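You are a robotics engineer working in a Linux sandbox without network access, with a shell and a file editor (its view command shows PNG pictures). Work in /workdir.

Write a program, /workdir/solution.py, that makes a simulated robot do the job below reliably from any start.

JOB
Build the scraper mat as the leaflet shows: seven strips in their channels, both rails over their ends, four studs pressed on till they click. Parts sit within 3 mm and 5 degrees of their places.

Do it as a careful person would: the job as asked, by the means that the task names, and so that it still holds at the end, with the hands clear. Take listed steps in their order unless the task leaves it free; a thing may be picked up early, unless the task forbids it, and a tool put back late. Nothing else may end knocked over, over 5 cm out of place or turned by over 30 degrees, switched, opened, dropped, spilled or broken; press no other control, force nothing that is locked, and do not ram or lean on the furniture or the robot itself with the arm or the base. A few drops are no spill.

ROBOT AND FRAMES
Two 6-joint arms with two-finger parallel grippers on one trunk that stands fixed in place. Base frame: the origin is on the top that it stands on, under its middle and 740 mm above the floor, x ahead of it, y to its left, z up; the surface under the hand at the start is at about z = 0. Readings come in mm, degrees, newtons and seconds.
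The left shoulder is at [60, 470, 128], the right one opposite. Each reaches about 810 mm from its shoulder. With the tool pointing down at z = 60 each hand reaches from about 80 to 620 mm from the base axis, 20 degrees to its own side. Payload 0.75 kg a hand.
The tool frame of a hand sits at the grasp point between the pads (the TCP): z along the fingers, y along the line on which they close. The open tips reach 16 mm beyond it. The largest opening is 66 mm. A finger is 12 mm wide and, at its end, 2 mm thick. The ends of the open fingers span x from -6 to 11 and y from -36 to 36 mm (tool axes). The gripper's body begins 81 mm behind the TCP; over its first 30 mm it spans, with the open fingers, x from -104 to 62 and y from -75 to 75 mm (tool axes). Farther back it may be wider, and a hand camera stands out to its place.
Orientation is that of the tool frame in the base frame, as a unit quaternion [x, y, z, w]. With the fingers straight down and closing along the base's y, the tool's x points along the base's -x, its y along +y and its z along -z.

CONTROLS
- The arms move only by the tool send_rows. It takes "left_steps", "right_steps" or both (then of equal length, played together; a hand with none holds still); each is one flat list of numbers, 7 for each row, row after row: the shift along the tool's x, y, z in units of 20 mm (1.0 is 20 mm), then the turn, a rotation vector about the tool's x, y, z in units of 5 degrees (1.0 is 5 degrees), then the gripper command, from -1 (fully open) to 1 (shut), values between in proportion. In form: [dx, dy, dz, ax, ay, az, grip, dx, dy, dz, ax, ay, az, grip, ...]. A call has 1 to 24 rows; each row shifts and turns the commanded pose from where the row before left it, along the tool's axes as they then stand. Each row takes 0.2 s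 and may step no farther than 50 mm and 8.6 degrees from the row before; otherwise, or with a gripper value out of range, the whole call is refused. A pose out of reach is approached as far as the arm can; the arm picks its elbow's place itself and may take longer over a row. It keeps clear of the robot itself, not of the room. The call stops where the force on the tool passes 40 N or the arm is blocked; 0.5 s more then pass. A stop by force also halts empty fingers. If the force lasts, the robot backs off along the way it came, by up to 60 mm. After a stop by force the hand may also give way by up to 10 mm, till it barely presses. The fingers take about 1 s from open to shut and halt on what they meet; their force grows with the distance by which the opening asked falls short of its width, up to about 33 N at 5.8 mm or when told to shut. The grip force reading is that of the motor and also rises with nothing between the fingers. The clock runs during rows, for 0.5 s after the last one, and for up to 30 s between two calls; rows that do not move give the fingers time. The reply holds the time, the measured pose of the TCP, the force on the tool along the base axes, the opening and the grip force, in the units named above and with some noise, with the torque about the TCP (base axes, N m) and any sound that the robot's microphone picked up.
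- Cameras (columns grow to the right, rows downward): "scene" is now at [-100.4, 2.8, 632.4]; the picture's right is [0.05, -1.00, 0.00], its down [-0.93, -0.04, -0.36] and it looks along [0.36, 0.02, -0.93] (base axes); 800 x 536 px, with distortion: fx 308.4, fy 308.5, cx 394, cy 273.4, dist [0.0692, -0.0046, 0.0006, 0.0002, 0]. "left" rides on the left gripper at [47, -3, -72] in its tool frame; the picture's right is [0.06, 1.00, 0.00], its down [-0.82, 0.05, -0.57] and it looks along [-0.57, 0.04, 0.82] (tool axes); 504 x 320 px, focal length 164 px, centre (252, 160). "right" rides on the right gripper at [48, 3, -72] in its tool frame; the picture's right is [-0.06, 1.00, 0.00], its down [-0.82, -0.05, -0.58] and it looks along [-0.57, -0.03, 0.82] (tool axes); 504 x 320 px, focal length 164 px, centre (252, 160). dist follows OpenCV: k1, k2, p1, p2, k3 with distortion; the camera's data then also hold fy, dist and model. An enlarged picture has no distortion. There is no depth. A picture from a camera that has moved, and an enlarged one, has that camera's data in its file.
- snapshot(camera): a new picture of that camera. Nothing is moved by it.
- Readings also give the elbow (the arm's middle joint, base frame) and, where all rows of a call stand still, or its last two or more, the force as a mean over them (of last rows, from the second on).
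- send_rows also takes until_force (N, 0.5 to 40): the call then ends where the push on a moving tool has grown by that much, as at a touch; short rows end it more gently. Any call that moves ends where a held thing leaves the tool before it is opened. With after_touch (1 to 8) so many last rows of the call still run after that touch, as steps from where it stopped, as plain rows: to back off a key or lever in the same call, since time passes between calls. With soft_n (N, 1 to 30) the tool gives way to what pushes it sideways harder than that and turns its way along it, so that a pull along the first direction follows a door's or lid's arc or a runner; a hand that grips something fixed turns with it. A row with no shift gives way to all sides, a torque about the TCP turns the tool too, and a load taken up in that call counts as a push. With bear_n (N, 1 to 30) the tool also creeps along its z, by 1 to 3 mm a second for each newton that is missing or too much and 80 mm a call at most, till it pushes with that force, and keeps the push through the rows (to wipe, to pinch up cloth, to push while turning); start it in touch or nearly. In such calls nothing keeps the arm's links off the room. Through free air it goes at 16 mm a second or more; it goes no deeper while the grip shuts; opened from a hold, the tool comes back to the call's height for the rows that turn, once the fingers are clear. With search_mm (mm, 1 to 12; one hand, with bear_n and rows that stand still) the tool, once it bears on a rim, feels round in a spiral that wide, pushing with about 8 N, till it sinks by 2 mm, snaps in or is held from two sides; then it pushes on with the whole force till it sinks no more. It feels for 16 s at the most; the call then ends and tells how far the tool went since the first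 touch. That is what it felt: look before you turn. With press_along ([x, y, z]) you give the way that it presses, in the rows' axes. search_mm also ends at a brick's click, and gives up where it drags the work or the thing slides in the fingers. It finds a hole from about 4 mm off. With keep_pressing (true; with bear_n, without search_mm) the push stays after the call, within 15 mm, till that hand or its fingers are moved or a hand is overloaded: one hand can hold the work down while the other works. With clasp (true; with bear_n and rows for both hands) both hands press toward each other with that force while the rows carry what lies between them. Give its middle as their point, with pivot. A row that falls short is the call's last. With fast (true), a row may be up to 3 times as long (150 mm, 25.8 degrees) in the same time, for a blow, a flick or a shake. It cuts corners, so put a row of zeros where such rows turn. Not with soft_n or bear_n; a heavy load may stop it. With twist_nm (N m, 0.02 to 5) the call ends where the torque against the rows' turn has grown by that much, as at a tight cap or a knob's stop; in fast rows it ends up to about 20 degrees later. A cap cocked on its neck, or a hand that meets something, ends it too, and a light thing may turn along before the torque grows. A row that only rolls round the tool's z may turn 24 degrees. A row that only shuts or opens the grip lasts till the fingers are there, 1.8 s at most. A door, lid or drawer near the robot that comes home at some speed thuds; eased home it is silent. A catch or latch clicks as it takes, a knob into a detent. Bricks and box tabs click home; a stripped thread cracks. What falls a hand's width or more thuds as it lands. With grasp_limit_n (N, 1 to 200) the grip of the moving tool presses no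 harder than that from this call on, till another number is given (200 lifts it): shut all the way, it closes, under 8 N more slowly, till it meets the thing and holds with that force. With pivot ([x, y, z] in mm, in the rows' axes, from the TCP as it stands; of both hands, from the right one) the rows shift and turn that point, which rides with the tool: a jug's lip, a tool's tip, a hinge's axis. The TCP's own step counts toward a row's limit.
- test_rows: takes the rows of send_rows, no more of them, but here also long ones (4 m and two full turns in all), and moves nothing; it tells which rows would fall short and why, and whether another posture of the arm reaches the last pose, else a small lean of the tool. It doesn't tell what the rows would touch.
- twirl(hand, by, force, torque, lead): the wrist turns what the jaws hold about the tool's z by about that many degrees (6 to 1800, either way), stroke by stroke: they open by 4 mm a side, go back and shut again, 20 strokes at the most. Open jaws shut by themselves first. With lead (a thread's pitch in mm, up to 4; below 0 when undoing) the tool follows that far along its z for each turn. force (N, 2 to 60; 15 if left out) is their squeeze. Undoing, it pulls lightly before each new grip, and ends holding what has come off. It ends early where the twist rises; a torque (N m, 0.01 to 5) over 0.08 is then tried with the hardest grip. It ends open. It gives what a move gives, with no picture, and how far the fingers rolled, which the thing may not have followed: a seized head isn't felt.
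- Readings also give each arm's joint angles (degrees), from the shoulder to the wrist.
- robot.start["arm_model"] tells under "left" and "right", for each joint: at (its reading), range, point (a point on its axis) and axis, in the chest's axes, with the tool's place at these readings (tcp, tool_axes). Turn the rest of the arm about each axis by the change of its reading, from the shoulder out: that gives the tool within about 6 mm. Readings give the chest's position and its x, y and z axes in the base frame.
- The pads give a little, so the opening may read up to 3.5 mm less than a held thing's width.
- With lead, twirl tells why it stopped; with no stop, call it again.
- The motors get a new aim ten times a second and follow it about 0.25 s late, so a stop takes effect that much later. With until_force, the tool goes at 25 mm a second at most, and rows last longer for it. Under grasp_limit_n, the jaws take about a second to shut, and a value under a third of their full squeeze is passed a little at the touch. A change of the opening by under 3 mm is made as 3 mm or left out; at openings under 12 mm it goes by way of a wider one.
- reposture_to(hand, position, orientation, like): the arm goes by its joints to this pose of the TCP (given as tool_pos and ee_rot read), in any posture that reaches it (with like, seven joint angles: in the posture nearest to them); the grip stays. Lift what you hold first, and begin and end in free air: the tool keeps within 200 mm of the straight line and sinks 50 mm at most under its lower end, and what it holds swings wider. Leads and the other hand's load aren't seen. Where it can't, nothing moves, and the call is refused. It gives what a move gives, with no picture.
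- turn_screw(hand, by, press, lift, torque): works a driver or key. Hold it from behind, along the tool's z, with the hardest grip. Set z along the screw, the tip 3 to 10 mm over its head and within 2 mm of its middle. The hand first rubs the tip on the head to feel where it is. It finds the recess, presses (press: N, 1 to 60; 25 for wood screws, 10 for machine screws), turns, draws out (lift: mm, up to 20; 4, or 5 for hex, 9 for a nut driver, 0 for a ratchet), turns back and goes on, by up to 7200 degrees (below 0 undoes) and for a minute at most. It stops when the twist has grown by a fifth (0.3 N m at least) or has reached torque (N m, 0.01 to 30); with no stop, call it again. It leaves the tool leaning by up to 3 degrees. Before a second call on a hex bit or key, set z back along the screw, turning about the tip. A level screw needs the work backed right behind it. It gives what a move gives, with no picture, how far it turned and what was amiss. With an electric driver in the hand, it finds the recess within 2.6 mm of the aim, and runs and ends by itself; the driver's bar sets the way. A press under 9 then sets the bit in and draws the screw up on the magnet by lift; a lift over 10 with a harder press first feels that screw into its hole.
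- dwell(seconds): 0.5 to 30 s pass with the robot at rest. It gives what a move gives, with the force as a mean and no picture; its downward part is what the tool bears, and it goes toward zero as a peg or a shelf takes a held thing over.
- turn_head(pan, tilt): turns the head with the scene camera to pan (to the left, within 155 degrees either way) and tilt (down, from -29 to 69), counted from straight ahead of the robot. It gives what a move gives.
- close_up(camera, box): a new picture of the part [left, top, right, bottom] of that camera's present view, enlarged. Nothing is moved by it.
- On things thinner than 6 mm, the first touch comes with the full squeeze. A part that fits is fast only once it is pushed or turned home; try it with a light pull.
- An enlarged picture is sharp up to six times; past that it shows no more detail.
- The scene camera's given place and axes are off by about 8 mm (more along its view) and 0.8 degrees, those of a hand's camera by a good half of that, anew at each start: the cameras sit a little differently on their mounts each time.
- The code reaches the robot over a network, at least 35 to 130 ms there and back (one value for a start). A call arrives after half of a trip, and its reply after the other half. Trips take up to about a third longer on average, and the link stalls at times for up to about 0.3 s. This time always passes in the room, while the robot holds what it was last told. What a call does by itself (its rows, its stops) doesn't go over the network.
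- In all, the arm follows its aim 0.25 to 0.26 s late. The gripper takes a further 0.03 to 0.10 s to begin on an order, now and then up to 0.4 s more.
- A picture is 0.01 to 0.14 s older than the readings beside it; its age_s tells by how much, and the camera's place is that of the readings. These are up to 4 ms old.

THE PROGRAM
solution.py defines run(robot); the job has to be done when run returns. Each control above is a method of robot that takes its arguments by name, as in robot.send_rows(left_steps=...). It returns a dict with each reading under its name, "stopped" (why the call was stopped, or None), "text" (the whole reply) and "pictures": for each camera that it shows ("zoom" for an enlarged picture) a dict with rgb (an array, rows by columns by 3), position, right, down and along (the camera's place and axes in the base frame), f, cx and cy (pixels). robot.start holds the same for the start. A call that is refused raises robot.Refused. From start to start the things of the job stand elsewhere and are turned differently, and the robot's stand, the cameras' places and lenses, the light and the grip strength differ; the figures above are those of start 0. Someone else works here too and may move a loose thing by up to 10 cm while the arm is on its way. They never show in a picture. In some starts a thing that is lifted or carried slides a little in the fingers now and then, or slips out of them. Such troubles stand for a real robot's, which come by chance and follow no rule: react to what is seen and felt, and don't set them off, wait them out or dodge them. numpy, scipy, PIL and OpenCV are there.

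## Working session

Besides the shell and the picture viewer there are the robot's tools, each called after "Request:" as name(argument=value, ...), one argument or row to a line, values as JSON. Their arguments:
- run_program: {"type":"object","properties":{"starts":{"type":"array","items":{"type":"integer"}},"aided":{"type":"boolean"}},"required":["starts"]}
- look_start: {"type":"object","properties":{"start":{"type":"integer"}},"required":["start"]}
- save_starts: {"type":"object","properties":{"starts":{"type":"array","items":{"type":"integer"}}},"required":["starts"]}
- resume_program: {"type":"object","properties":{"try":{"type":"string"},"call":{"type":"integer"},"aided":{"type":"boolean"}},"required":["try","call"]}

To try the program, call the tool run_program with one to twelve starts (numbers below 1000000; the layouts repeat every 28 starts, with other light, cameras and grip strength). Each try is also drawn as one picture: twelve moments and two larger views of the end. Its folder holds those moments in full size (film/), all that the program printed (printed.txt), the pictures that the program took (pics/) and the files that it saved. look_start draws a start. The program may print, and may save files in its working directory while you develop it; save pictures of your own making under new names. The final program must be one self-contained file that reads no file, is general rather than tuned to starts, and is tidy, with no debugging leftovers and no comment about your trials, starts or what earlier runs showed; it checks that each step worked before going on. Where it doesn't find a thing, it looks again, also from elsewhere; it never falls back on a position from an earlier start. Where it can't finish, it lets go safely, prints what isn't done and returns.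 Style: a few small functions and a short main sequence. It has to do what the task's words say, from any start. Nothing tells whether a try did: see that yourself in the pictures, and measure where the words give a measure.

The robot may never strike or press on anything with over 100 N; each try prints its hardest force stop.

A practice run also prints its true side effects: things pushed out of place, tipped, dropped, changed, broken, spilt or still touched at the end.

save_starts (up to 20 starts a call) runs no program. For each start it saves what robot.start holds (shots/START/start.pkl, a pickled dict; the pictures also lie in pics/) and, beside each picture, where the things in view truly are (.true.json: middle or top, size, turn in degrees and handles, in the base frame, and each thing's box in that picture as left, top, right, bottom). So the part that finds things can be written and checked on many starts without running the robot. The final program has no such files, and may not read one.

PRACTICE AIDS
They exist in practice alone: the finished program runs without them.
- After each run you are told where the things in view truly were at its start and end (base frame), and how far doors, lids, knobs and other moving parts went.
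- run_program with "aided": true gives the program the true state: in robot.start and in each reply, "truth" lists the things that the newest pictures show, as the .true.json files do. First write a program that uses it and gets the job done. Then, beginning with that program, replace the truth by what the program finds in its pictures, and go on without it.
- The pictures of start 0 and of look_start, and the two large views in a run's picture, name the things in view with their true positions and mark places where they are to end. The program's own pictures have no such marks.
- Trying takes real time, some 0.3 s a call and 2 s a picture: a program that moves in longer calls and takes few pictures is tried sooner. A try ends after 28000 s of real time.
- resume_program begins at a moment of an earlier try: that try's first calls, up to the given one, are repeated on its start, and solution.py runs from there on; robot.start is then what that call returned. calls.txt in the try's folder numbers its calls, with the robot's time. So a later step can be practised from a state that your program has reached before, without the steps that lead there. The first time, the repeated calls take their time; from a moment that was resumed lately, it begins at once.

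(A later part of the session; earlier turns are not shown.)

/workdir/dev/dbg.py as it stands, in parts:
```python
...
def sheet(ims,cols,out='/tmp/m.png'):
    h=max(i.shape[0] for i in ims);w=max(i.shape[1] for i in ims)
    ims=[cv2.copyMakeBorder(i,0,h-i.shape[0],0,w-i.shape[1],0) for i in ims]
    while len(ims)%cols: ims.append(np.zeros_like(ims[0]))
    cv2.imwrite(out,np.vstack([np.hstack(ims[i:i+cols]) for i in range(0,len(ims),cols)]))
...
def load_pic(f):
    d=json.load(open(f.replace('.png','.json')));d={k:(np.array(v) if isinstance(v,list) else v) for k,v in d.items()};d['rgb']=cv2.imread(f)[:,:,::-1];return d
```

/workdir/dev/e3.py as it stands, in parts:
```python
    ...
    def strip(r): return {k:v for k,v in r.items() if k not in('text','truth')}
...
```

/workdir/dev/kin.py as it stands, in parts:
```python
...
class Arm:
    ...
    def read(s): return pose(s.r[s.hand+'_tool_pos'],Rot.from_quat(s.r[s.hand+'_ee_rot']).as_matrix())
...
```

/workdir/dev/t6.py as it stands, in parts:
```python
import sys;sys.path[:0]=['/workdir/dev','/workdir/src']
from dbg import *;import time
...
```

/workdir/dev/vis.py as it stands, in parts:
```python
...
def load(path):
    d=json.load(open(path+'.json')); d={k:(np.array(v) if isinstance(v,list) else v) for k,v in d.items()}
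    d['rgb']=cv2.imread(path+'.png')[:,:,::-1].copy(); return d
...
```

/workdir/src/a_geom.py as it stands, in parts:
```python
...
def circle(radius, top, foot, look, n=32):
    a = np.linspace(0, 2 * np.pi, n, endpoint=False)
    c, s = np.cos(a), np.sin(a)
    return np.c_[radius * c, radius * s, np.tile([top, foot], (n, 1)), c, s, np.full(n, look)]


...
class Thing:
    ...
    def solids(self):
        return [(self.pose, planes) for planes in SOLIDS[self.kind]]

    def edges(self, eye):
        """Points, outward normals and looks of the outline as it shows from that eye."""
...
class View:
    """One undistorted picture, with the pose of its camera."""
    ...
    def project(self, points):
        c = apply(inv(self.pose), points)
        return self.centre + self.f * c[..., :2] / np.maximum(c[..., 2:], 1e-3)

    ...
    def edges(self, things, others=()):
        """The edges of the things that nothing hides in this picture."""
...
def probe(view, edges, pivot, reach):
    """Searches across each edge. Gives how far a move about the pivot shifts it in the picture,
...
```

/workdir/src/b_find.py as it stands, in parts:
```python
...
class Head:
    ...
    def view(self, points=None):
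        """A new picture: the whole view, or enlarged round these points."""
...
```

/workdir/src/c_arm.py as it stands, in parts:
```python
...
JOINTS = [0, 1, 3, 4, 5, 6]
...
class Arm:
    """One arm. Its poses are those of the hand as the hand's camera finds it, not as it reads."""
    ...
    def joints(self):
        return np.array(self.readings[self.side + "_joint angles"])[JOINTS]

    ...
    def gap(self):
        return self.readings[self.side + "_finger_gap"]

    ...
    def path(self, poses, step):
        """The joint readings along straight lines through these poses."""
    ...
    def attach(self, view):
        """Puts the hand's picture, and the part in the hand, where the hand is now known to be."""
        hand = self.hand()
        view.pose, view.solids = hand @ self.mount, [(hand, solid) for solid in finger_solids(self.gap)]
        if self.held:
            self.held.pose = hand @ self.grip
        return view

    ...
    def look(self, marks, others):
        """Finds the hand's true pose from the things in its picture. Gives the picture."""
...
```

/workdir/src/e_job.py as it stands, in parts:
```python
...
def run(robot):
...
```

```bash
cd /workdir && sed -n '/CARRY .* rail/,$p' runs/014_start22/log.txt | grep -E "CARRY|GRIP|SIGHT|RAIL|STUD|SEATED|TROUBLE|TEXT|STOP|\] bed" | cut -c1-130 | head -64
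```

```text
[248] CARRY left rail -12 4.631546894371871 [458.7 609.2   0.    0.   -0.    2.1] [466.8  49.8  12.    0.   -0.  -90.8]
[255] GRIP rail [-0.1  0.  -0.2  0.   0.1  0. ]
[259] bed [0.6 0.7] [-0.  0.  0. -0.  0.  0.]
[260] SIGHT 1.00 [ 64.7   4.4  58.9  -1.2   0.2 -90.5] grip [ 0.  -0.   0.3 -0.  -0.5  0. ]
[263] bed [0.6 0.8] [ 1.4 -0.  -0.  -0.   0.  -0. ]
[264] SIGHT 1.00 [108.8  -0.2  40.2   0.1  -0.1 -89.8] grip [-0.3 -0.   0.6 -0.  -0.4  0. ]
[270] bed [0.5 0.8] [ 0.2  0.  -0.  -0.   0.   0. ]
[271] SIGHT 1.00 [110.2  -0.2  27.7  -0.1   0.  -89.9] grip [-0.3 -0.1  0.4  0.1 -0.2  0.1]
[271] RAIL hover [ 1.5 -0.2 15.7  0.8 -0.2 15.7]
[276] RAIL hover [-0.2  0.9 16.1  0.1  0.9 16.8]
[277] RAIL down [-1.6 -0.4 11.  -0.9 -0.4 10.8]
[278] RAIL down [-0.5 -0.6  8.4  0.  -0.6  7.4]
[279] bed [0.4 0.8] [ 1.2  0.   0.  -0.  -0.   0. ]
[280] SIGHT 1.00 [108.   -0.4  19.4   0.2  -0.6 -90.1] grip [-0.4 -0.1  0.6  0.1 -0.3  0.1]
[280] RAIL seen [-1.1 -0.4  7.9 -0.8 -0.4  6.9]
[284] bed [0.7 0.8] [-2.9 -0.  -0.  -0.   0.  -0. ]
[284] SEATED rail True
[285] bed [0.7 0.7] [ 0. -0. -0. -0.  0. -0.]
[286] CARRY right rail -12 2.65240871247682 [ 372.4 -439.1    0.     0.    -0.   -10.7] [248.6  52.8  12.   -0.    0.   89.2]
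[292] GRIP rail [0.7 0.  2.  0.  0.1 0. ]
[295] bed [0.6 0.8] [ 0.1 -0.1  0.  -0.   0.  -0. ]
[296] SIGHT 1.00 [-67.3  -4.3  52.7   1.2   0.8  90. ] grip [-0.4 -0.   2.   0.  -0.2 -0.1]
[299] bed [1.  0.7] [-0.1 -0.1 -0.  -0.   0.   0. ]
[300] SIGHT 0.92 [-109.     0.    38.5   -0.2   -0.5   89.9] grip [ 0.1 -0.1  1.8  0.  -0.2 -0.2]
[306] bed [1.  0.8] [-0.  0. -0. -0.  0. -0.]
[307] SIGHT 1.00 [-109.3   -0.8   28.4    0.     0.2   90. ] grip [ 0.1 -0.1  1.8  0.  -0.2 -0.2]
[307] RAIL hover [-0.3 -0.7 16.1 -0.3 -0.7 16.6]
[312] RAIL hover [-0.8 -0.3 17.2 -0.1 -0.3 16.7]
[313] RAIL down [ 1.3 -0.8 15.  -0.4 -0.7 14.9]
[314] RAIL down [ 1.9  0.3 10.3  0.2  0.4  8. ]
[315] bed [1.  0.7] [-0.2  0.  -0.  -0.   0.  -0.1]
[316] SIGHT 1.00 [-108.2   -0.1   20.8   -1.2    0.8   89.8] grip [-0.6 -0.1  1.8  0.   1.5 -0.2]
[316] RAIL seen [ 1.3 -0.2  5.8  0.3 -0.1 11.9]
[317] RAIL swing [ 0.2 -0.1  2.5 -0.7  0.  10.5]
[318] bed [1.  0.7] [-0.1  0.  -0.  -0.   0.  -0. ]
[319] SIGHT 1.00 [-109.3    0.2   19.    -2.     1.9   89.7] grip [-0.7 -0.2  2.   0.1  2.5 -0.2]
[319] RAIL seen [ 0.4  0.   1.  -1.1  0.3 13. ]
[321] RAIL swing [ 2.5 -0.6  1.2 -0.8 -0.3 12.8]
[322] bed [1.  0.7] [ 0.  0. -0. -0.  0. -0.]
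[323] SIGHT 0.47 [-142.4   -1.7   20.7   -0.9    3.3   90.5] grip [-0.8 -0.2  2.   0.1  2.8 -0. ]
[323] RAIL seen [-34.8  -1.4   2.2 -32.1  -1.1  15.1]
[328] RAIL swing [-14.7   4.3   0.3 -10.6   4.6  12.4]
[330] bed [0. 0.] [-0.3  0.3 -0.  -0.   0.   0.1]
[330] TROUBLE the bed has moved
[336] bed [0.1 0.6] [-0.4  7.3 -0.  -0.  -0.   1.5]
```

```bash
cd /workdir && cat > dev/rp.py <<'E'
import sys;sys.path.insert(0,'/workdir/dev')
from dbg import *
exec(''.join(open(f'/workdir/src/{n}.py').read() for n in('a_geom','b_find','c_arm')))
COL=[(255,0,255),(0,255,255),(255,80,0),(255,80,0),(255,0,0),(0,255,0),(0,0,255),(0,160,255)]
def draw(view,edges,k=1,text=''):
    im=cv2.resize((255*(view.rgb[:,:,::-1]/255.)**.7).astype(np.uint8),None,fx=k,fy=k,interpolation=cv2.INTER_CUBIC)
    if len(edges):
        r,n=probe(view,edges,np.eye(4),5);ok=abs(n[:,10])<1.5
        for (u,v),o in zip(view.project(edges[:,:3]),ok): cv2.circle(im,(int(((u+.5)*k-.5)*16),int(((v+.5)*k-.5)*16)),10 if k==1 else 16,(0,255,0) if o else (255,0,255),-1,cv2.LINE_AA,4)
    cv2.putText(im,text,(5,im.shape[0]-8),0,.6,(0,255,255));return im
def pic(run,n): return View(load_pic(glob.glob(f'{run}/pics/{n:03d}_*.png')[0]))
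def things(l): return [Thing(*t) for t in l]
class R: pass
def arm_at(run,ev):
    s=int(run.split('start')[1].strip('/'))%28
    r=R();r.start=pickle.load(open(f'/workdir/shots/{s}/start.pkl','rb'));a=Arm(r,ev['side'])
    a.readings=dict(a.readings);q=np.zeros(7);q[JOINTS]=ev['q'];a.readings[a.side+'_joint angles']=q;a.readings[a.side+'_finger_gap']=ev['gap']
    a.mount,a.error,a.doubt,a.grip=ev['mount'],ev['error'].copy(),ev['doubt'].copy(),ev['grip'];a.held=ev['held'] and Thing(*ev['held'])
    return a
def events(run): return pickle.load(open(run+'/ev.pkl','rb'))
def show_look(run,call,k=2):
    ev=[e for e in events(run) if e['what']=='look' and e['call']==call-1][0];a=arm_at(run,ev);v=pic(run,call);a.view=lambda:a.attach(v)
    marks=things(ev['marks']);others=marks+things(ev['others'])+([a.held] if a.held else [])
    try: a.look(marks,others)
    except Trouble: pass
    return draw(v,v.edges(marks,others),k,f'look {call}')
def show_bed(run,call,k=1):
    ev=[e for e in events(run) if e['what']=='watch' and e['call']==call+1][0];a=arm_at(run,ev);v=pic(run,call);v.pose=ev['above'];v.solids=a.solids()
    ts=things(ev['others']);mat=[t for t in ts if t.on_bed or t.kind=='bed']
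    return draw(v,v.edges(mat,ts+[a.held]),k,f'bed {call}')
E
python - <<'E'
exec(open('/workdir/dev/rp.py').read())
r='runs/014_start22'
sheet([show_bed(r,259),show_bed(r,279),show_look('runs/014_start18',28,1.6),show_look(r,319,1.6)],2)
E
```

```text
Traceback (most recent call last):
  File "<stdin>", line 3, in <module>
  File "<string>", line 28, in show_bed
  File "<string>", line 11, in pic
IndexError: list index out of range
```

View /tmp/m.png

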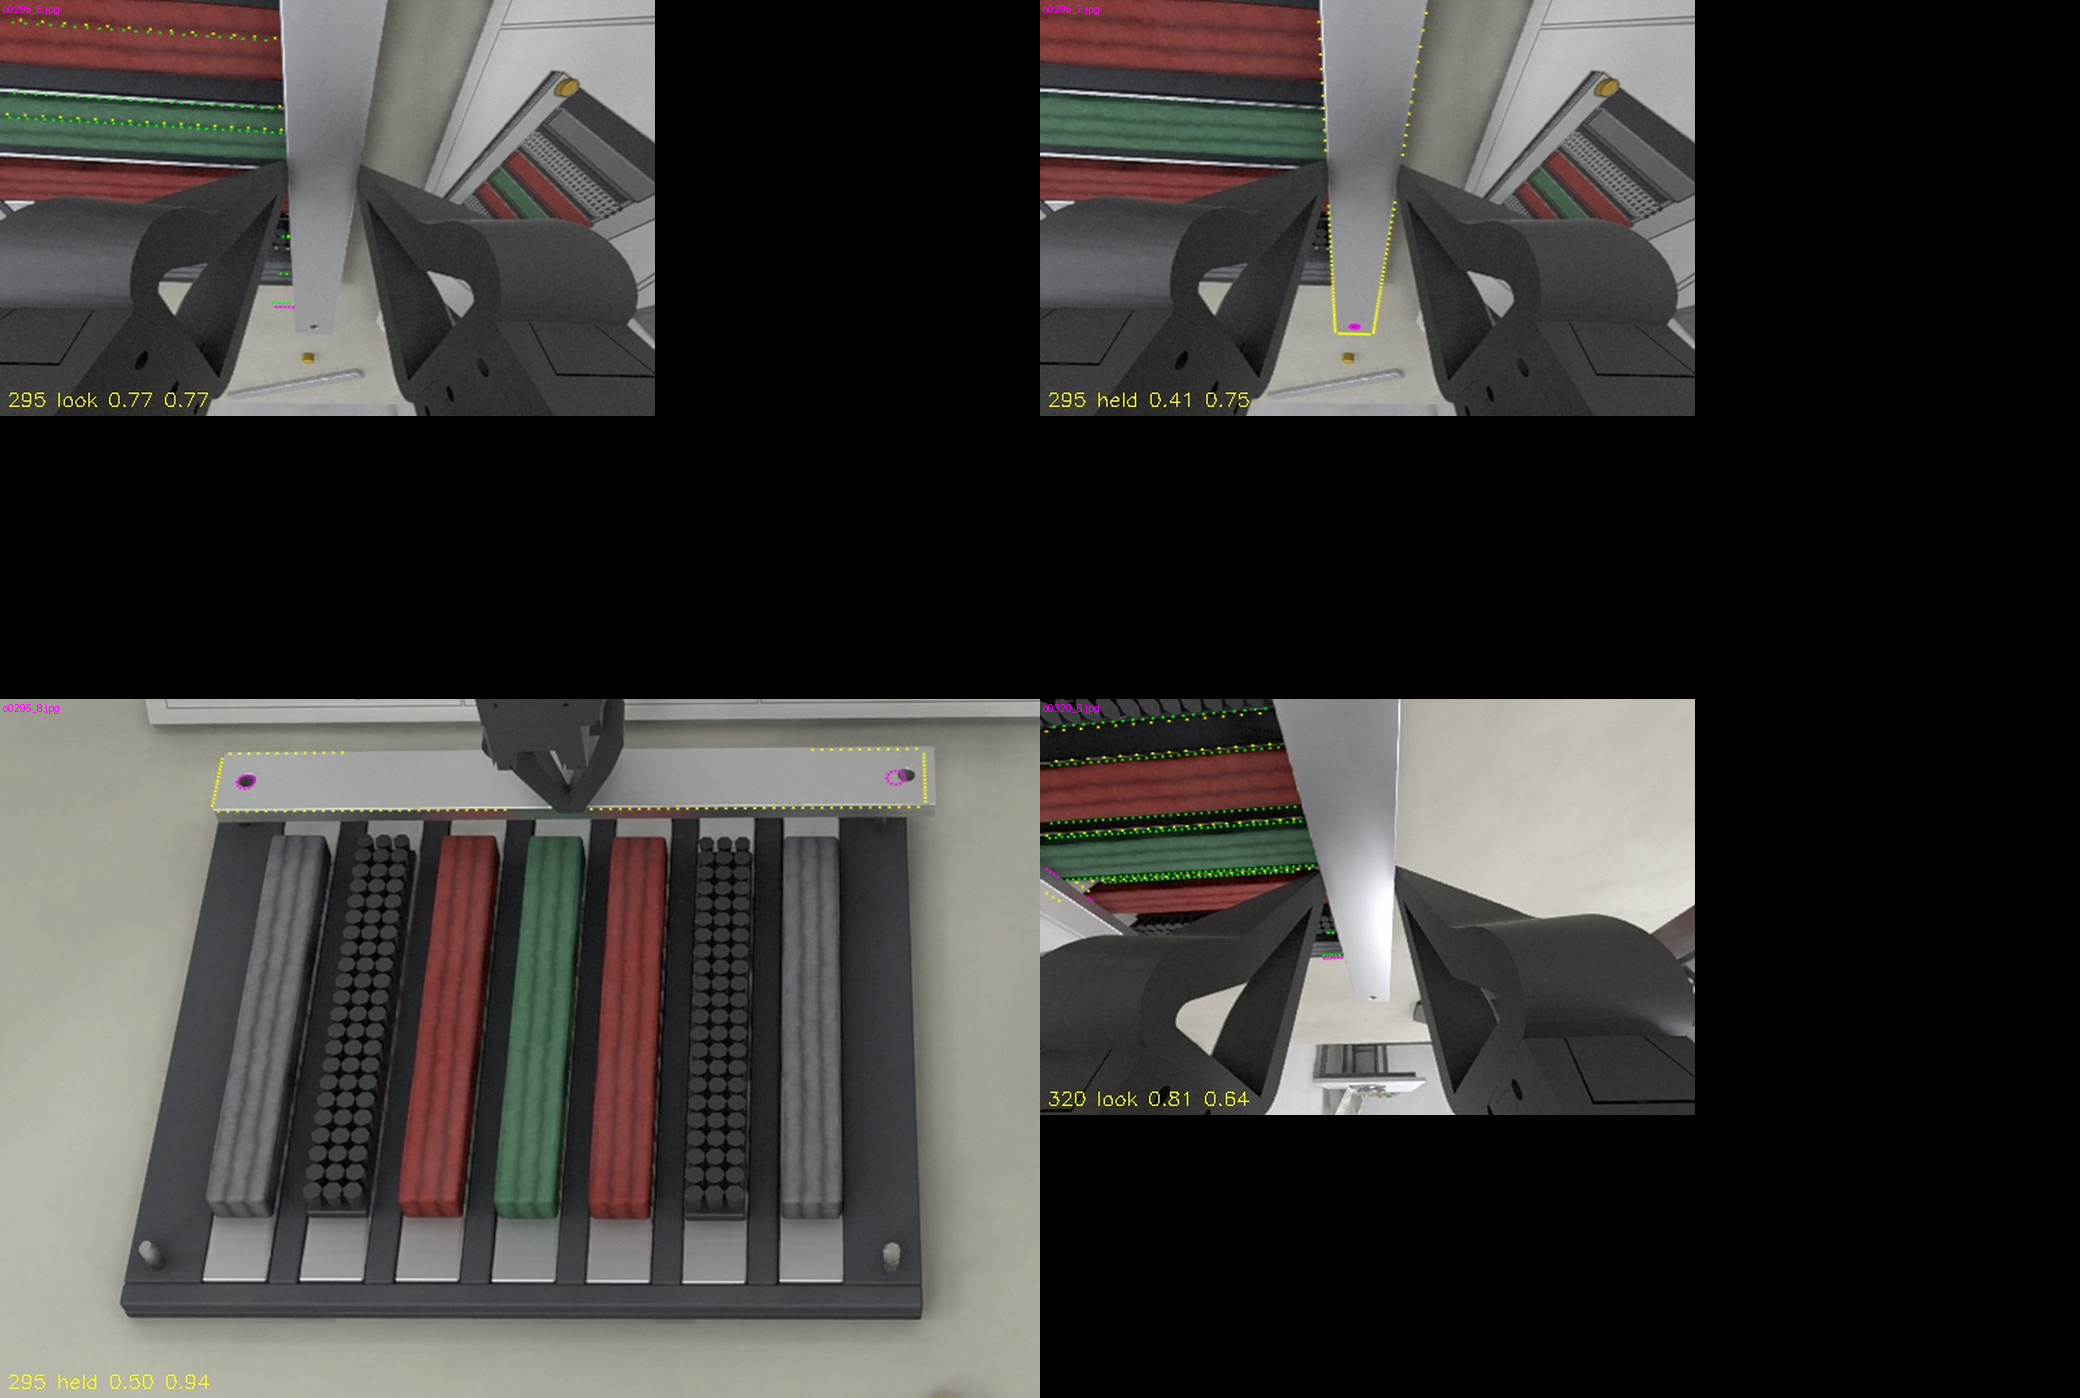

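```bash
cd /workdir && ls runs/014_start22/pics/*.png | wc -l; ls runs/014_start22/pics/*.png | tail -30 | xargs -n1 basename | tr '\n' ' '; du -sh runs; df -h . | tail -1
```

```text
128
282_zoom.png 285_zoom.png 288_zoom.png 295_zoom.png 296_zoom.png 299_zoom.png 300_zoom.png 306_zoom.png 307_zoom.png 316_zoom.png 317_zoom.png 321_zoom.png 322_zoom.png 323_zoom.png 325_zoom.png 327_zoom.png 333_zoom.png 334_zoom.png 337_zoom.png 338_zoom.png 344_zoom.png 345_zoom.png 354_zoom.png 355_zoom.png 357_zoom.png 358_zoom.png 361_zoom.png 362_zoom.png 371_zoom.png 377_zoom.png 1.1G	runs
/dev/vda        252G  2.6G   79G   4% /
```

```bash
cd /workdir && ls && ls src dev runs | head -100 && wc -l src/* dev/*.py
```

```text
build.sh
dev
pics
runs
shots
solution.py
src
src_v1
start0
dev:
dbg.py
e1.py
e2.py
e3.py
e4.py
e5.py
e6.py
hook.py
kin.py
layouts.py
mont.py
plot.py
rp.py
t1.py
t2.py
t3.py
t4.py
t5.py
t6.py
t7.py
t8.py
vis.py

runs:
003_start0
004_start9
005_start0
006_start0
007_start0
008_start1
008_start14
008_start22
008_start9
009_start0
009_start1
009_start10
009_start11
009_start2
009_start3
009_start4
009_start5
009_start6
009_start7
009_start8
009_start9
010_start12
010_start14
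010_start16
010_start23
011_start17
012_start18
012_start22
013_start1
013_start18
013_start22
014_start1
014_start18
014_start22

src:
a_geom.py
b_find.py
c_arm.py
d_plan.py
e_job.py
  274 src/a_geom.py
  140 src/b_find.py
  263 src/c_arm.py
   83 src/d_plan.py
  210 src/e_job.py
   24 dev/dbg.py
   30 dev/e1.py
   30 dev/e2.py
   26 dev/e3.py
   19 dev/e4.py
   25 dev/e5.py
   45 dev/e6.py
   62 dev/hook.py
   46 dev/kin.py
   23 dev/layouts.py
   13 dev/mont.py
   18 dev/plot.py
   30 dev/rp.py
   22 dev/t1.py
   22 dev/t2.py
   31 dev/t3.py
   62 dev/t4.py
   28 dev/t5.py
   23 dev/t6.py
   45 dev/t7.py
   23 dev/t8.py
   50 dev/vis.py
 1667 total
```

```bash
cd /workdir && cat src/a_geom.py src/b_find.py
```

```text
"""Builds the scraper mat: seven strips, two rails, four press studs.

Lengths are in mm and angles in degrees; poses are 4 x 4 matrices. The arms' own readings are
only rough, so every grasp and every fit is guided by outlines of the parts seen in the pictures.
"""
from dataclasses import dataclass
from functools import cache

import cv2
import numpy as np
from scipy import ndimage
from scipy.spatial.transform import Rotation

inv, norm = np.linalg.inv, np.linalg.norm


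# ---------------------------------------------------------------- poses

def pose(x=0.0, y=0.0, z=0.0, rx=0.0, ry=0.0, rz=0.0):
    """The pose with this place and rotation vector."""
    T = np.eye(4)
    T[:3, :3] = Rotation.from_rotvec([rx, ry, rz], degrees=True).as_matrix()
    T[:3, 3] = x, y, z
    return T


def six(T):
    """Place and rotation vector of a pose."""
    return np.r_[T[:3, 3], Rotation.from_matrix(T[:3, :3]).as_rotvec(degrees=True)]


def frame(axes, place):
    T = pose(*place)
    T[:3, :3] = Rotation.from_matrix(np.transpose(axes)).as_matrix()
    return T


def apply(T, points):
    return np.asarray(points) @ T[:3, :3].T + T[:3, 3]


def heading(T):
    return np.degrees(np.arctan2(T[1, 0], T[0, 0]))


def level(T, z=0.0):
    """The pose laid flat at this height."""
    return pose(T[0, 3], T[1, 3], z, rz=heading(T))


DOWN = np.diag([-1.0, 1.0, -1.0, 1.0])


# ---------------------------------------------------------------- shapes

# Brightness, redness and blueness from the logarithms of red, green and blue.
TINTS = np.array([[1 / 3, 1 / 3, 1 / 3], [1, -1, 0], [-0.5, -0.5, 1]])
# How the inside of an outline differs from the outside in these.
DARK, LIGHT, METAL, SHINY, YELLOW, RED, GREEN, SLATE = range(8)
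LOOKS = np.array([[-1, 0, 0], [2.3, 0, 0], [0, 0, 3], [1.5, 0, 3], [0, 0, -0.5], [0, 0.4, 0], [0, -0.8, 0],
                  [-0.6, 0, 3]]) @ TINTS


def edge(a, b, top, foot, look, step=4.0):
    """Outline points from a to b, the inside on their left: x, y, top, foot, normal, look."""
    a, b = np.array(a, float), np.array(b, float)
    n = max(1, int(norm(b - a) / step))
    dx, dy = (b - a) / norm(b - a)
    return np.c_[np.linspace(a, b, 2 * n + 1)[1::2], np.tile([top, foot, dy, -dx, look], (n, 1))]


def rectangle(x, y, top, foot, sides, ends, step=4.0):
    """Its sides along x, and more densely its ends."""
    return np.vstack([rows for s in (1, -1) for rows in (
        edge((s * (x - 1), s * y), (s * (1 - x), s * y), top, foot, sides, step),
        edge((s * x, s * (2 - y)), (s * x, s * (y - 2)), top, foot, ends, step / 2))])


def circle(radius, top, foot, look, n=32):
    a = np.linspace(0, 2 * np.pi, n, endpoint=False)
    c, s = np.cos(a), np.sin(a)
    return np.c_[radius * c, radius * s, np.tile([top, foot], (n, 1)), c, s, np.full(n, look)]


def block(x, y, z0, z1, at=(0, 0)):
    """A solid as the half-spaces n . p <= d that bound it."""
    return np.c_[np.vstack([np.eye(3), -np.eye(3)]), [x + at[0], y + at[1], z1, x - at[0], y - at[1], -z0]]


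def drum(radius, top, at=(0, 0)):
    sides = circle(0, 0, 0, 0, 12)[:, 4:6]
    return np.vstack([np.c_[sides, np.zeros(12), radius + sides @ at], [0, 0, 1, top], [0, 0, -1, 0]])


def finger_solids(gap):
    """The fingers in the hand's frame, which lies midway between their tips."""
    return [np.array([[0, -s, 0, 1.2 - gap / 2], [0, 0, 1, 1.2], [1, 0, 0.37, 6.2], [-1, 0, 0.37, 6.2],
                      [0, s, 0.5, gap / 2 + 3], [0, 0, -1, 200]]) for s in (1, -1)]


def finger_edges(gap):
    lines = [((10.2, 13, -26.7), (5.4, 2.6, -2.7), 14), ((3, 0.2, 0), (-4, 0.2, 0), 6),
             ((-6.1, 0.3, -3.7), (-18.7, 3.8, -38.7), 14)]
    rows = np.vstack([np.c_[np.linspace(a, b, n), np.tile(np.subtract(b, a), (n, 1)), np.full(n, DARK)]
                      for a, b, n in lines]) + [0, gap / 2, 0, 0, 0, 0, 0]
    return np.vstack([rows, rows * [1, -1, 1, -1, 1, -1, 1]])


CHANNEL_FLOOR, BED_TOP, RAIL_TOP, PIN_TOP = 5.0, 12.0, 20.0, 27.0
PITCH, PIN_X, PIN_Y = 36.0, 109.0, 138.0
STRIPS = ("green", "red", "brush", "grey")
PINS = [(x, y) for y in (PIN_Y, -PIN_Y) for x in (PIN_X, -PIN_X)]
SOLIDS = {"bed": [block(125, 150, 0, 10.5)] + [block(3, 3, 0, PIN_TOP, pin) for pin in PINS],
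          "robot": [drum(52, 30), drum(26, 160)] + [drum(radius, top, (60, y)) for y in (470, -470)
                                                    for radius, top in ((102, 22), (68, 80), (45, 160))],
          "rail": [block(150, 16, 0, 8)],
          "stud": [drum(9.3, 11.5)],
          "leaflet": [np.vstack([block(190, 210, 0, 270), [-0.91, 0, 0.42, 0]])],
          **{kind: [block(115, 12, 0, 6), block(88.7, 10.9, 6, 21.2)] for kind in STRIPS}}


@cache
def outline(kind, on_bed=False):
    """The edges by which a thing is known; its long axis is x, its underside z = 0."""
    metal = SHINY if on_bed else METAL
    if kind == "bed":
        rim = rectangle(115.8, 12.6, 12, 12, LIGHT, LIGHT, 8) * [1, 1, 1, 1, -1, -1, 1]
        return np.vstack([rectangle(125, 149.8, 12, 2.2, DARK, DARK)]
                         + [rim + [0, PITCH * k, 0, 0, 0, 0, 0] for k in range(-3, 4)])
    if kind == "leaflet":
        return np.vstack([edge((0, 205), (0, -205), 0, 0, METAL, 10)] + [
            edge((0.46 * z - 2 * s, -210 * s), (0.46 * z + 2 * s, -210 * s), z, z, METAL)
            for s in (1, -1) for z in range(4, 100, 6)])
    if kind == "rail":
        holes = [circle(3.7, 8, 8, DARK, 12) + [x, 0, 0, 0, 0, 0, 0] for x in (PIN_Y, -PIN_Y)]
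        return np.vstack([rectangle(150.2, 16.1, 8, 8, metal, metal), *holes])
    if kind == "stud":
        return circle(9.55, 10.9, 0.8, YELLOW)
    tabs = rectangle(115.2, 12, 6, 6, metal, metal, 3)
    pile = rectangle(88.7, *((10.7, 20.8, 6.4) if kind == "brush" else (11.1, 21.1, 7.3)),
                     {"red": RED, "green": GREEN}.get(kind, SLATE), DARK)
    if on_bed:
        pile = pile[pile[:, 6] != SLATE]      # dark sides hardly show against the bed
    return np.vstack([pile, tabs[abs(tabs[:, 0]) > 92]])


@dataclass(eq=False)
class Thing:
    kind: str
    pose: np.ndarray
    on_bed: bool = False

    def solids(self):
        return [(self.pose, planes) for planes in SOLIDS[self.kind]]

    def edges(self, eye):
        """Points, outward normals and looks of the outline as it shows from that eye."""
        rows = outline(self.kind, self.on_bed)
        facing = ((apply(inv(self.pose), eye)[:2] - rows[:, :2]) * rows[:, 4:6]).sum(1) > 0
        points = np.c_[rows[:, :2], np.where(facing, rows[:, 3], rows[:, 2])]
        normals = np.c_[rows[:, 4:6], np.zeros(len(rows))] @ self.pose[:3, :3].T
        return np.c_[apply(self.pose, points), np.cross(self.pose[:3, 2], normals), rows[:, 6]]


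def hidden(eye, points, solids):
    """Which points lie behind one of the solids."""
    covered = np.zeros(len(points), bool)
    for T, planes in solids:
        start = apply(inv(T), eye)
        rays = apply(inv(T), points) - start
        rate = rays @ planes[:, :3].T + 1e-9
        cross = (planes[:, 3] - 0.5 - planes[:, :3] @ start) / rate
        enter = np.where(rate < 0, cross, 0).max(1)
        leave = np.where(rate > 0, cross, 1).min(1)
        covered |= enter < np.minimum(leave, 1 - 0.5 / norm(rays, axis=1))
    return covered


def clearance(points, things):
    """About how far each point is from the nearest of the things; negative inside one."""
    return np.min([(apply(inv(T), points) @ planes[:, :3].T - planes[:, 3]).max(-1)
                   for thing in things for T, planes in thing.solids()], 0)


# ---------------------------------------------------------------- pictures

class View:
    """One undistorted picture, with the pose of its camera."""

    def __init__(self, picture, camera_pose=None, solids=()):
        self.rgb = picture["rgb"].astype(np.float32)
        self.f, self.centre = picture["f"], np.array([picture["cx"] - 0.5, picture["cy"] - 0.5])
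        self.given = frame([picture[k] for k in ("right", "down", "along")], picture["position"])
        self.pose = self.given if camera_pose is None else camera_pose
        self.solids = list(solids)      # what is in the way: the fingers

    def project(self, points):
        c = apply(inv(self.pose), points)
        return self.centre + self.f * c[..., :2] / np.maximum(c[..., 2:], 1e-3)

    def shows(self, points, margin=4):
        uv = self.project(points)
        return ((uv > margin) & (uv < np.array(self.rgb.shape[1::-1]) - 1 - margin)).all(-1)

    def sample(self, uv):
        uv = uv.astype(np.float32)
        return 8 + cv2.remap(self.rgb, uv[..., 0], uv[..., 1], cv2.INTER_LINEAR, borderMode=cv2.BORDER_REPLICATE)

    def edges(self, things, others=()):
        """The edges of the things that nothing hides in this picture."""
        eye = self.pose[:3, 3]
        rows = np.vstack([thing.edges(eye) for thing in things])
        rows = rows[self.shows(rows[:, :3])]
        strips = [thing for thing in others if thing.on_bed and thing.kind in STRIPS]
        if strips:      # the rim of a filled channel no longer shows
            rows = rows[(rows[:, 6] != LIGHT) | (clearance(rows[:, :3], strips) > 3)]
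        solids = self.solids + [s for thing in {*things, *others} for s in thing.solids()]
        return rows[~hidden(eye, rows[:, :3], solids)]


def probe(view, edges, pivot, reach):
    """Searches across each edge. Gives how far a move about the pivot shifts it in the picture,
    and for each shift (half pixels from -reach to reach) the nearest step in the picture."""
    points = edges[:, :3]
    uv = view.project(points)
    along = view.project(points + 0.01 * edges[:, 3:6]) - uv
    along /= norm(along, axis=1, keepdims=True)
    outward = along[:, ::-1] * [-1, 1]
    rates = np.stack([((view.project(apply(pivot @ pose(*step) @ inv(pivot), points)) - uv) * outward).sum(1)
                      for step in 0.01 * np.eye(6)], 1) / 0.01
    shifts = np.arange(-reach, reach + 0.1, 0.5)
    profile = sum(view.sample((uv + t * along)[:, None] + shifts[:, None] * outward[:, None])
                  for t in (-2.4, -1.2, 0, 1.2, 2.4))
    slope = (-2 * ndimage.gaussian_filter1d(profile, 1.6, 1, order=1, mode="nearest")
             / ndimage.gaussian_filter1d(profile, 7, 1, mode="nearest") * LOOKS[edges[:, 6:].astype(int)]).sum(2)
    before, after = np.roll(slope, 1, 1), np.roll(slope, -1, 1)
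    peak = (slope > 0.035) & (slope > before) & (slope >= after)
    peak &= slope > 0.45 * ndimage.maximum_filter1d(slope, 17)
    peak[:, [0, -1]] = False
    place = shifts + 0.25 * (after - before) / np.maximum(2 * slope - before - after, 1e-6)
    row, column = ndimage.distance_transform_edt(~peak, sampling=[1e3, 1], return_indices=True)[1]
    return rates, np.where(row == np.arange(len(uv))[:, None], place[row, column], 1e3)


def align(sightings, pivot, spread, tries=1):
    """Moves edges till they match their pictures.

    sightings are pairs of a view and its edges; spread is how far they may be off, along and
    about the pivot's axes. Gives the move, the shares of the edges across the pivot's x and y
    that match, and how sure the move is.
    """
    sightings = [(view, edges) for view, edges in sightings if len(edges)]
    stiffness = np.diag(1 / np.square(spread))
    if not sightings:
        return np.eye(4), np.zeros(2), stiffness
    total = np.zeros(6)
    for reach, widths, count in ((40, (10, 7, 5, 4, 3, 2, 2), tries), (8, (2.5, 2, 1.5), 1), (5, (1.5, 1.2, 1.2), 1)):
        move = pivot @ pose(*total) @ inv(pivot)
        found = [probe(view, np.c_[apply(move, e[:, :3]), e[:, 3:6] @ move[:3, :3].T, e[:, 6]],
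                       pivot @ pose(*total), reach) for view, e in sightings]
        rates, nearest = (np.vstack(parts) for parts in zip(*found))
        steps = np.random.default_rng(0).normal(size=(count, 6)) * spread
        steps[0] = 0
        for width in widths:
            shift = steps @ rates.T
            miss = nearest[np.arange(len(rates)), np.clip(np.round(2 * (shift + reach)), 0, 4 * reach).astype(int)] - shift
            weight = 1 / (1 + (miss / width) ** 2) ** 2
            firm = (weight[:, None] * rates.T) @ rates / (4 * width ** 2) + stiffness
            pull = (weight * miss) @ rates / (4 * width ** 2) - (total + steps) @ stiffness
            steps += np.linalg.solve(firm, pull[..., None])[..., 0]
        best = np.argmax(np.sqrt(weight).sum(1) - 2 * np.square((total + steps) / spread).sum(1))
        total = six(pose(*total) @ pose(*steps[best]))
    telling = abs(rates[:, :2]) + 1e-4
    return pivot @ pose(*total) @ inv(pivot), (abs(miss[0]) < 1.5) @ telling / telling.sum(0), firm[0]


# ---------------------------------------------------------------- finding things

# Brightness, redness and blueness against the table's, how much they vary, and the patch that has them.
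COLOURS = {"bed": ((-1.2, -0.05, 0.17), (0.45, 0.15, 0.1), (250, 300, 10)),
           "leaflet": ((0.3, -0.02, 0.09), (0.45, 0.15, 0.05), (40, 420, 0)),
           "green": ((-0.9, -0.43, 0.02), (0.6, 0.18, 0.2), (180, 22, 16)),
           "red": ((-1.0, 0.8, -0.38), (0.6, 0.3, 0.25), (180, 22, 16)),
           "brush": ((-1.4, -0.03, 0.13), (0.45, 0.15, 0.1), (180, 22, 16)),
           "grey": ((-0.6, -0.03, 0.14), (0.25, 0.15, 0.06), (180, 22, 16)),
           "rail": ((0.15, -0.02, 0.11), (0.4, 0.15, 0.045), (300, 28, 8)),
           "stud": ((-0.5, 0.18, -1.2), (0.6, 0.25, 0.45), (20, 20, 8))}
CELL = 4.0
TABLE = np.stack(np.meshgrid(np.arange(-140, 760, CELL), np.arange(-860, 860, CELL), [0.0],
                             indexing="ij"), -1)[:, :, 0]


def tints(view, points):
    return np.log(view.sample(view.project(points))) @ TINTS.T


def table_tint(view):
    """The table's colour in this picture: the commonest among the lighter and warmer ones."""
    middle = TABLE[50:180:2, 70:-70:2]
    seen = tints(view, middle)[view.shows(middle)]
    seen = seen[seen[:, 0] > np.percentile(seen[:, 0], 30)]
    return np.median(seen[seen[:, 2] < np.percentile(seen[:, 2], 70)], 0)


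def likeness(view, kind, points):
    colour, spread, _ = COLOURS[kind]
    return np.exp(-0.5 * np.square((tints(view, points) - table_tint(view) - colour) / spread).sum(-1))


def candidates(view, kind, known):
    """Poses, the best first, where a patch of this kind's colour and size shows."""
    length, width, height = COLOURS[kind][2]
    points = TABLE + [0, 0, height]
    free = view.shows(points) & (np.hypot(points[..., 0] - 60, abs(points[..., 1]) - 380) < 720)
    solids = view.solids + [solid for thing in known for solid in thing.solids()]
    free[free] = ~hidden(view.pose[:3, 3], points[free], solids)
    alike = (likeness(view, kind, points) * free).astype(np.float32)
    metal = likeness(view, "rail", TABLE + [0, 0, 6]).astype(np.float32)
    span = int(np.hypot(length, width) / 2 / CELL) + 8
    grid = np.stack(np.mgrid[-span:span + 1, -span:span + 1, 0:1], -1)[:, :, 0] * CELL
    turns = {"stud": [0], "bed": range(-45, 45, 3), "leaflet": range(-30, 30, 2)}.get(kind, range(-90, 90, 3))
    scores = []
    for turn in turns:
        x, y, _ = np.moveaxis(apply(pose(rz=-turn), grid), -1, 0)
        out = np.maximum(abs(x - (kind == "leaflet") * length / 2) - length / 2, abs(y) - width / 2)
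        inside, around = out < 0, (out > 8) & (out < 20) & ((x < length) | (kind != "leaflet"))
        score = cv2.filter2D(alike, -1, inside / inside.sum() - around / around.sum())
        if kind in STRIPS:
            tabs = (abs(abs(x) - 105) < 9) & (abs(y) < 10)
            score *= 0.5 + np.minimum(0.5, cv2.filter2D(metal, -1, tabs / tabs.sum()))
        scores.append(score)
    best, which = np.max(scores, 0), np.argmax(scores, 0)
    peaks = np.argwhere((best == ndimage.maximum_filter(best, 9)) & (best > 0.3))
    return [pose(*TABLE[i, j], rz=turns[which[i, j]]) for i, j in sorted(peaks, key=lambda p: -best[tuple(p)])[:8]]


def refit(thing, views, others, spread, tries=40):
    """Moves the thing to where the pictures show it. Gives the share of its outline that they bear out."""
    move, match, _ = align([(view, view.edges([thing], others)) for view in views], thing.pose, np.array(spread), tries)
    thing.pose = move @ thing.pose
    return match.min()


def sliding(mm, degrees):
    """The spread of something that stays flat on its support."""
    return [mm, mm, 0.01, 0.01, 0.01, degrees]


def apart(kind, a, b):
    """The farthest that any point of such a thing lies apart at two poses."""
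    points = outline(kind)[:, :3] * (kind != "stud")
    return norm(apply(a, points) - apply(b, points), axis=1).max()


def lies_there(thing, view, others, within):
    """Whether the picture shows the thing where it is thought to be."""
    seen = Thing(thing.kind, thing.pose, thing.on_bed)
    return refit(seen, [view], [t for t in others if t is not thing], sliding(2, 0.7)) > 0.55 and apart(thing.kind, seen.pose, thing.pose) < within


class Head:
    """The scene camera. Its errors are measured on the bed, whose shape is known."""

    def __init__(self, robot):
        self.robot, self.error = robot, np.eye(4)

    def turn(self, pan=0, tilt=60):
        self.robot.turn_head(pan=pan, tilt=tilt)
        self.lens = self.robot.snapshot(camera="scene")["pictures"]["scene"]

    def view(self, points=None):
        """A new picture: the whole view, or enlarged round these points."""
        lens = self.lens
        size = np.array(lens["rgb"].shape[1::-1])
        middle, half = size / 2, size / 2
        if points is not None:
            seen = apply(inv(View(lens).given @ self.error), points)
            matrix = np.array([[lens["f"], 0, lens["cx"]], [0, lens["f"], lens["cy"]], [0, 0, 1]])
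            uv = cv2.projectPoints(seen, np.zeros(3), np.zeros(3), matrix, lens.get("dist"))[0][:, 0]
            half = half * np.clip(((np.ptp(uv, axis=0) + 30) / size).max(), 1 / 6, 1)
            middle = np.clip((uv.min(0) + uv.max(0)) / 2, half, size - half)
        box = [int(v) for v in np.r_[middle - half, middle + half]]
        view = View(self.robot.close_up(camera="scene", box=box)["pictures"]["zoom"])
        view.pose = view.given @ self.error
        return view

    def close_up(self, thing):
        return self.view(apply(thing.pose, outline(thing.kind)[:, :3]))

    def find_bed(self):
        for place in candidates(self.view(), "bed", []):
            bed = Thing("bed", place)
            view = self.close_up(bed)
            refit(bed, [view], [], sliding(6, 2), 100)
            for _ in range(2):
                if refit(bed, [view], [], [5, 5, 8, 0.8, 0.8, 0.8]) < 0.7:
                    break
                view.pose = level(bed.pose) @ inv(bed.pose) @ view.pose
                bed.pose = level(bed.pose)
            else:
                self.error = inv(view.given) @ view.pose
                return bed

    def search(self, whole, kind, count, known):
        """Up to so many things of this kind that are not yet known."""
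        found = []
        for place in candidates(whole, kind, known) if count > 0 else ():
            thing = Thing(kind, place)
            if len(found) == count or any(norm(t.pose[:2, 3] - place[:2, 3]) < 16 for t in known + found):
                continue
            if refit(thing, [whole], known + found, sliding(8, 2), 100) > 0.45:
                if refit(thing, [self.close_up(thing)], known + found, sliding(2, 0.7)) > 0.5:
                    found.append(thing)
        return found
```

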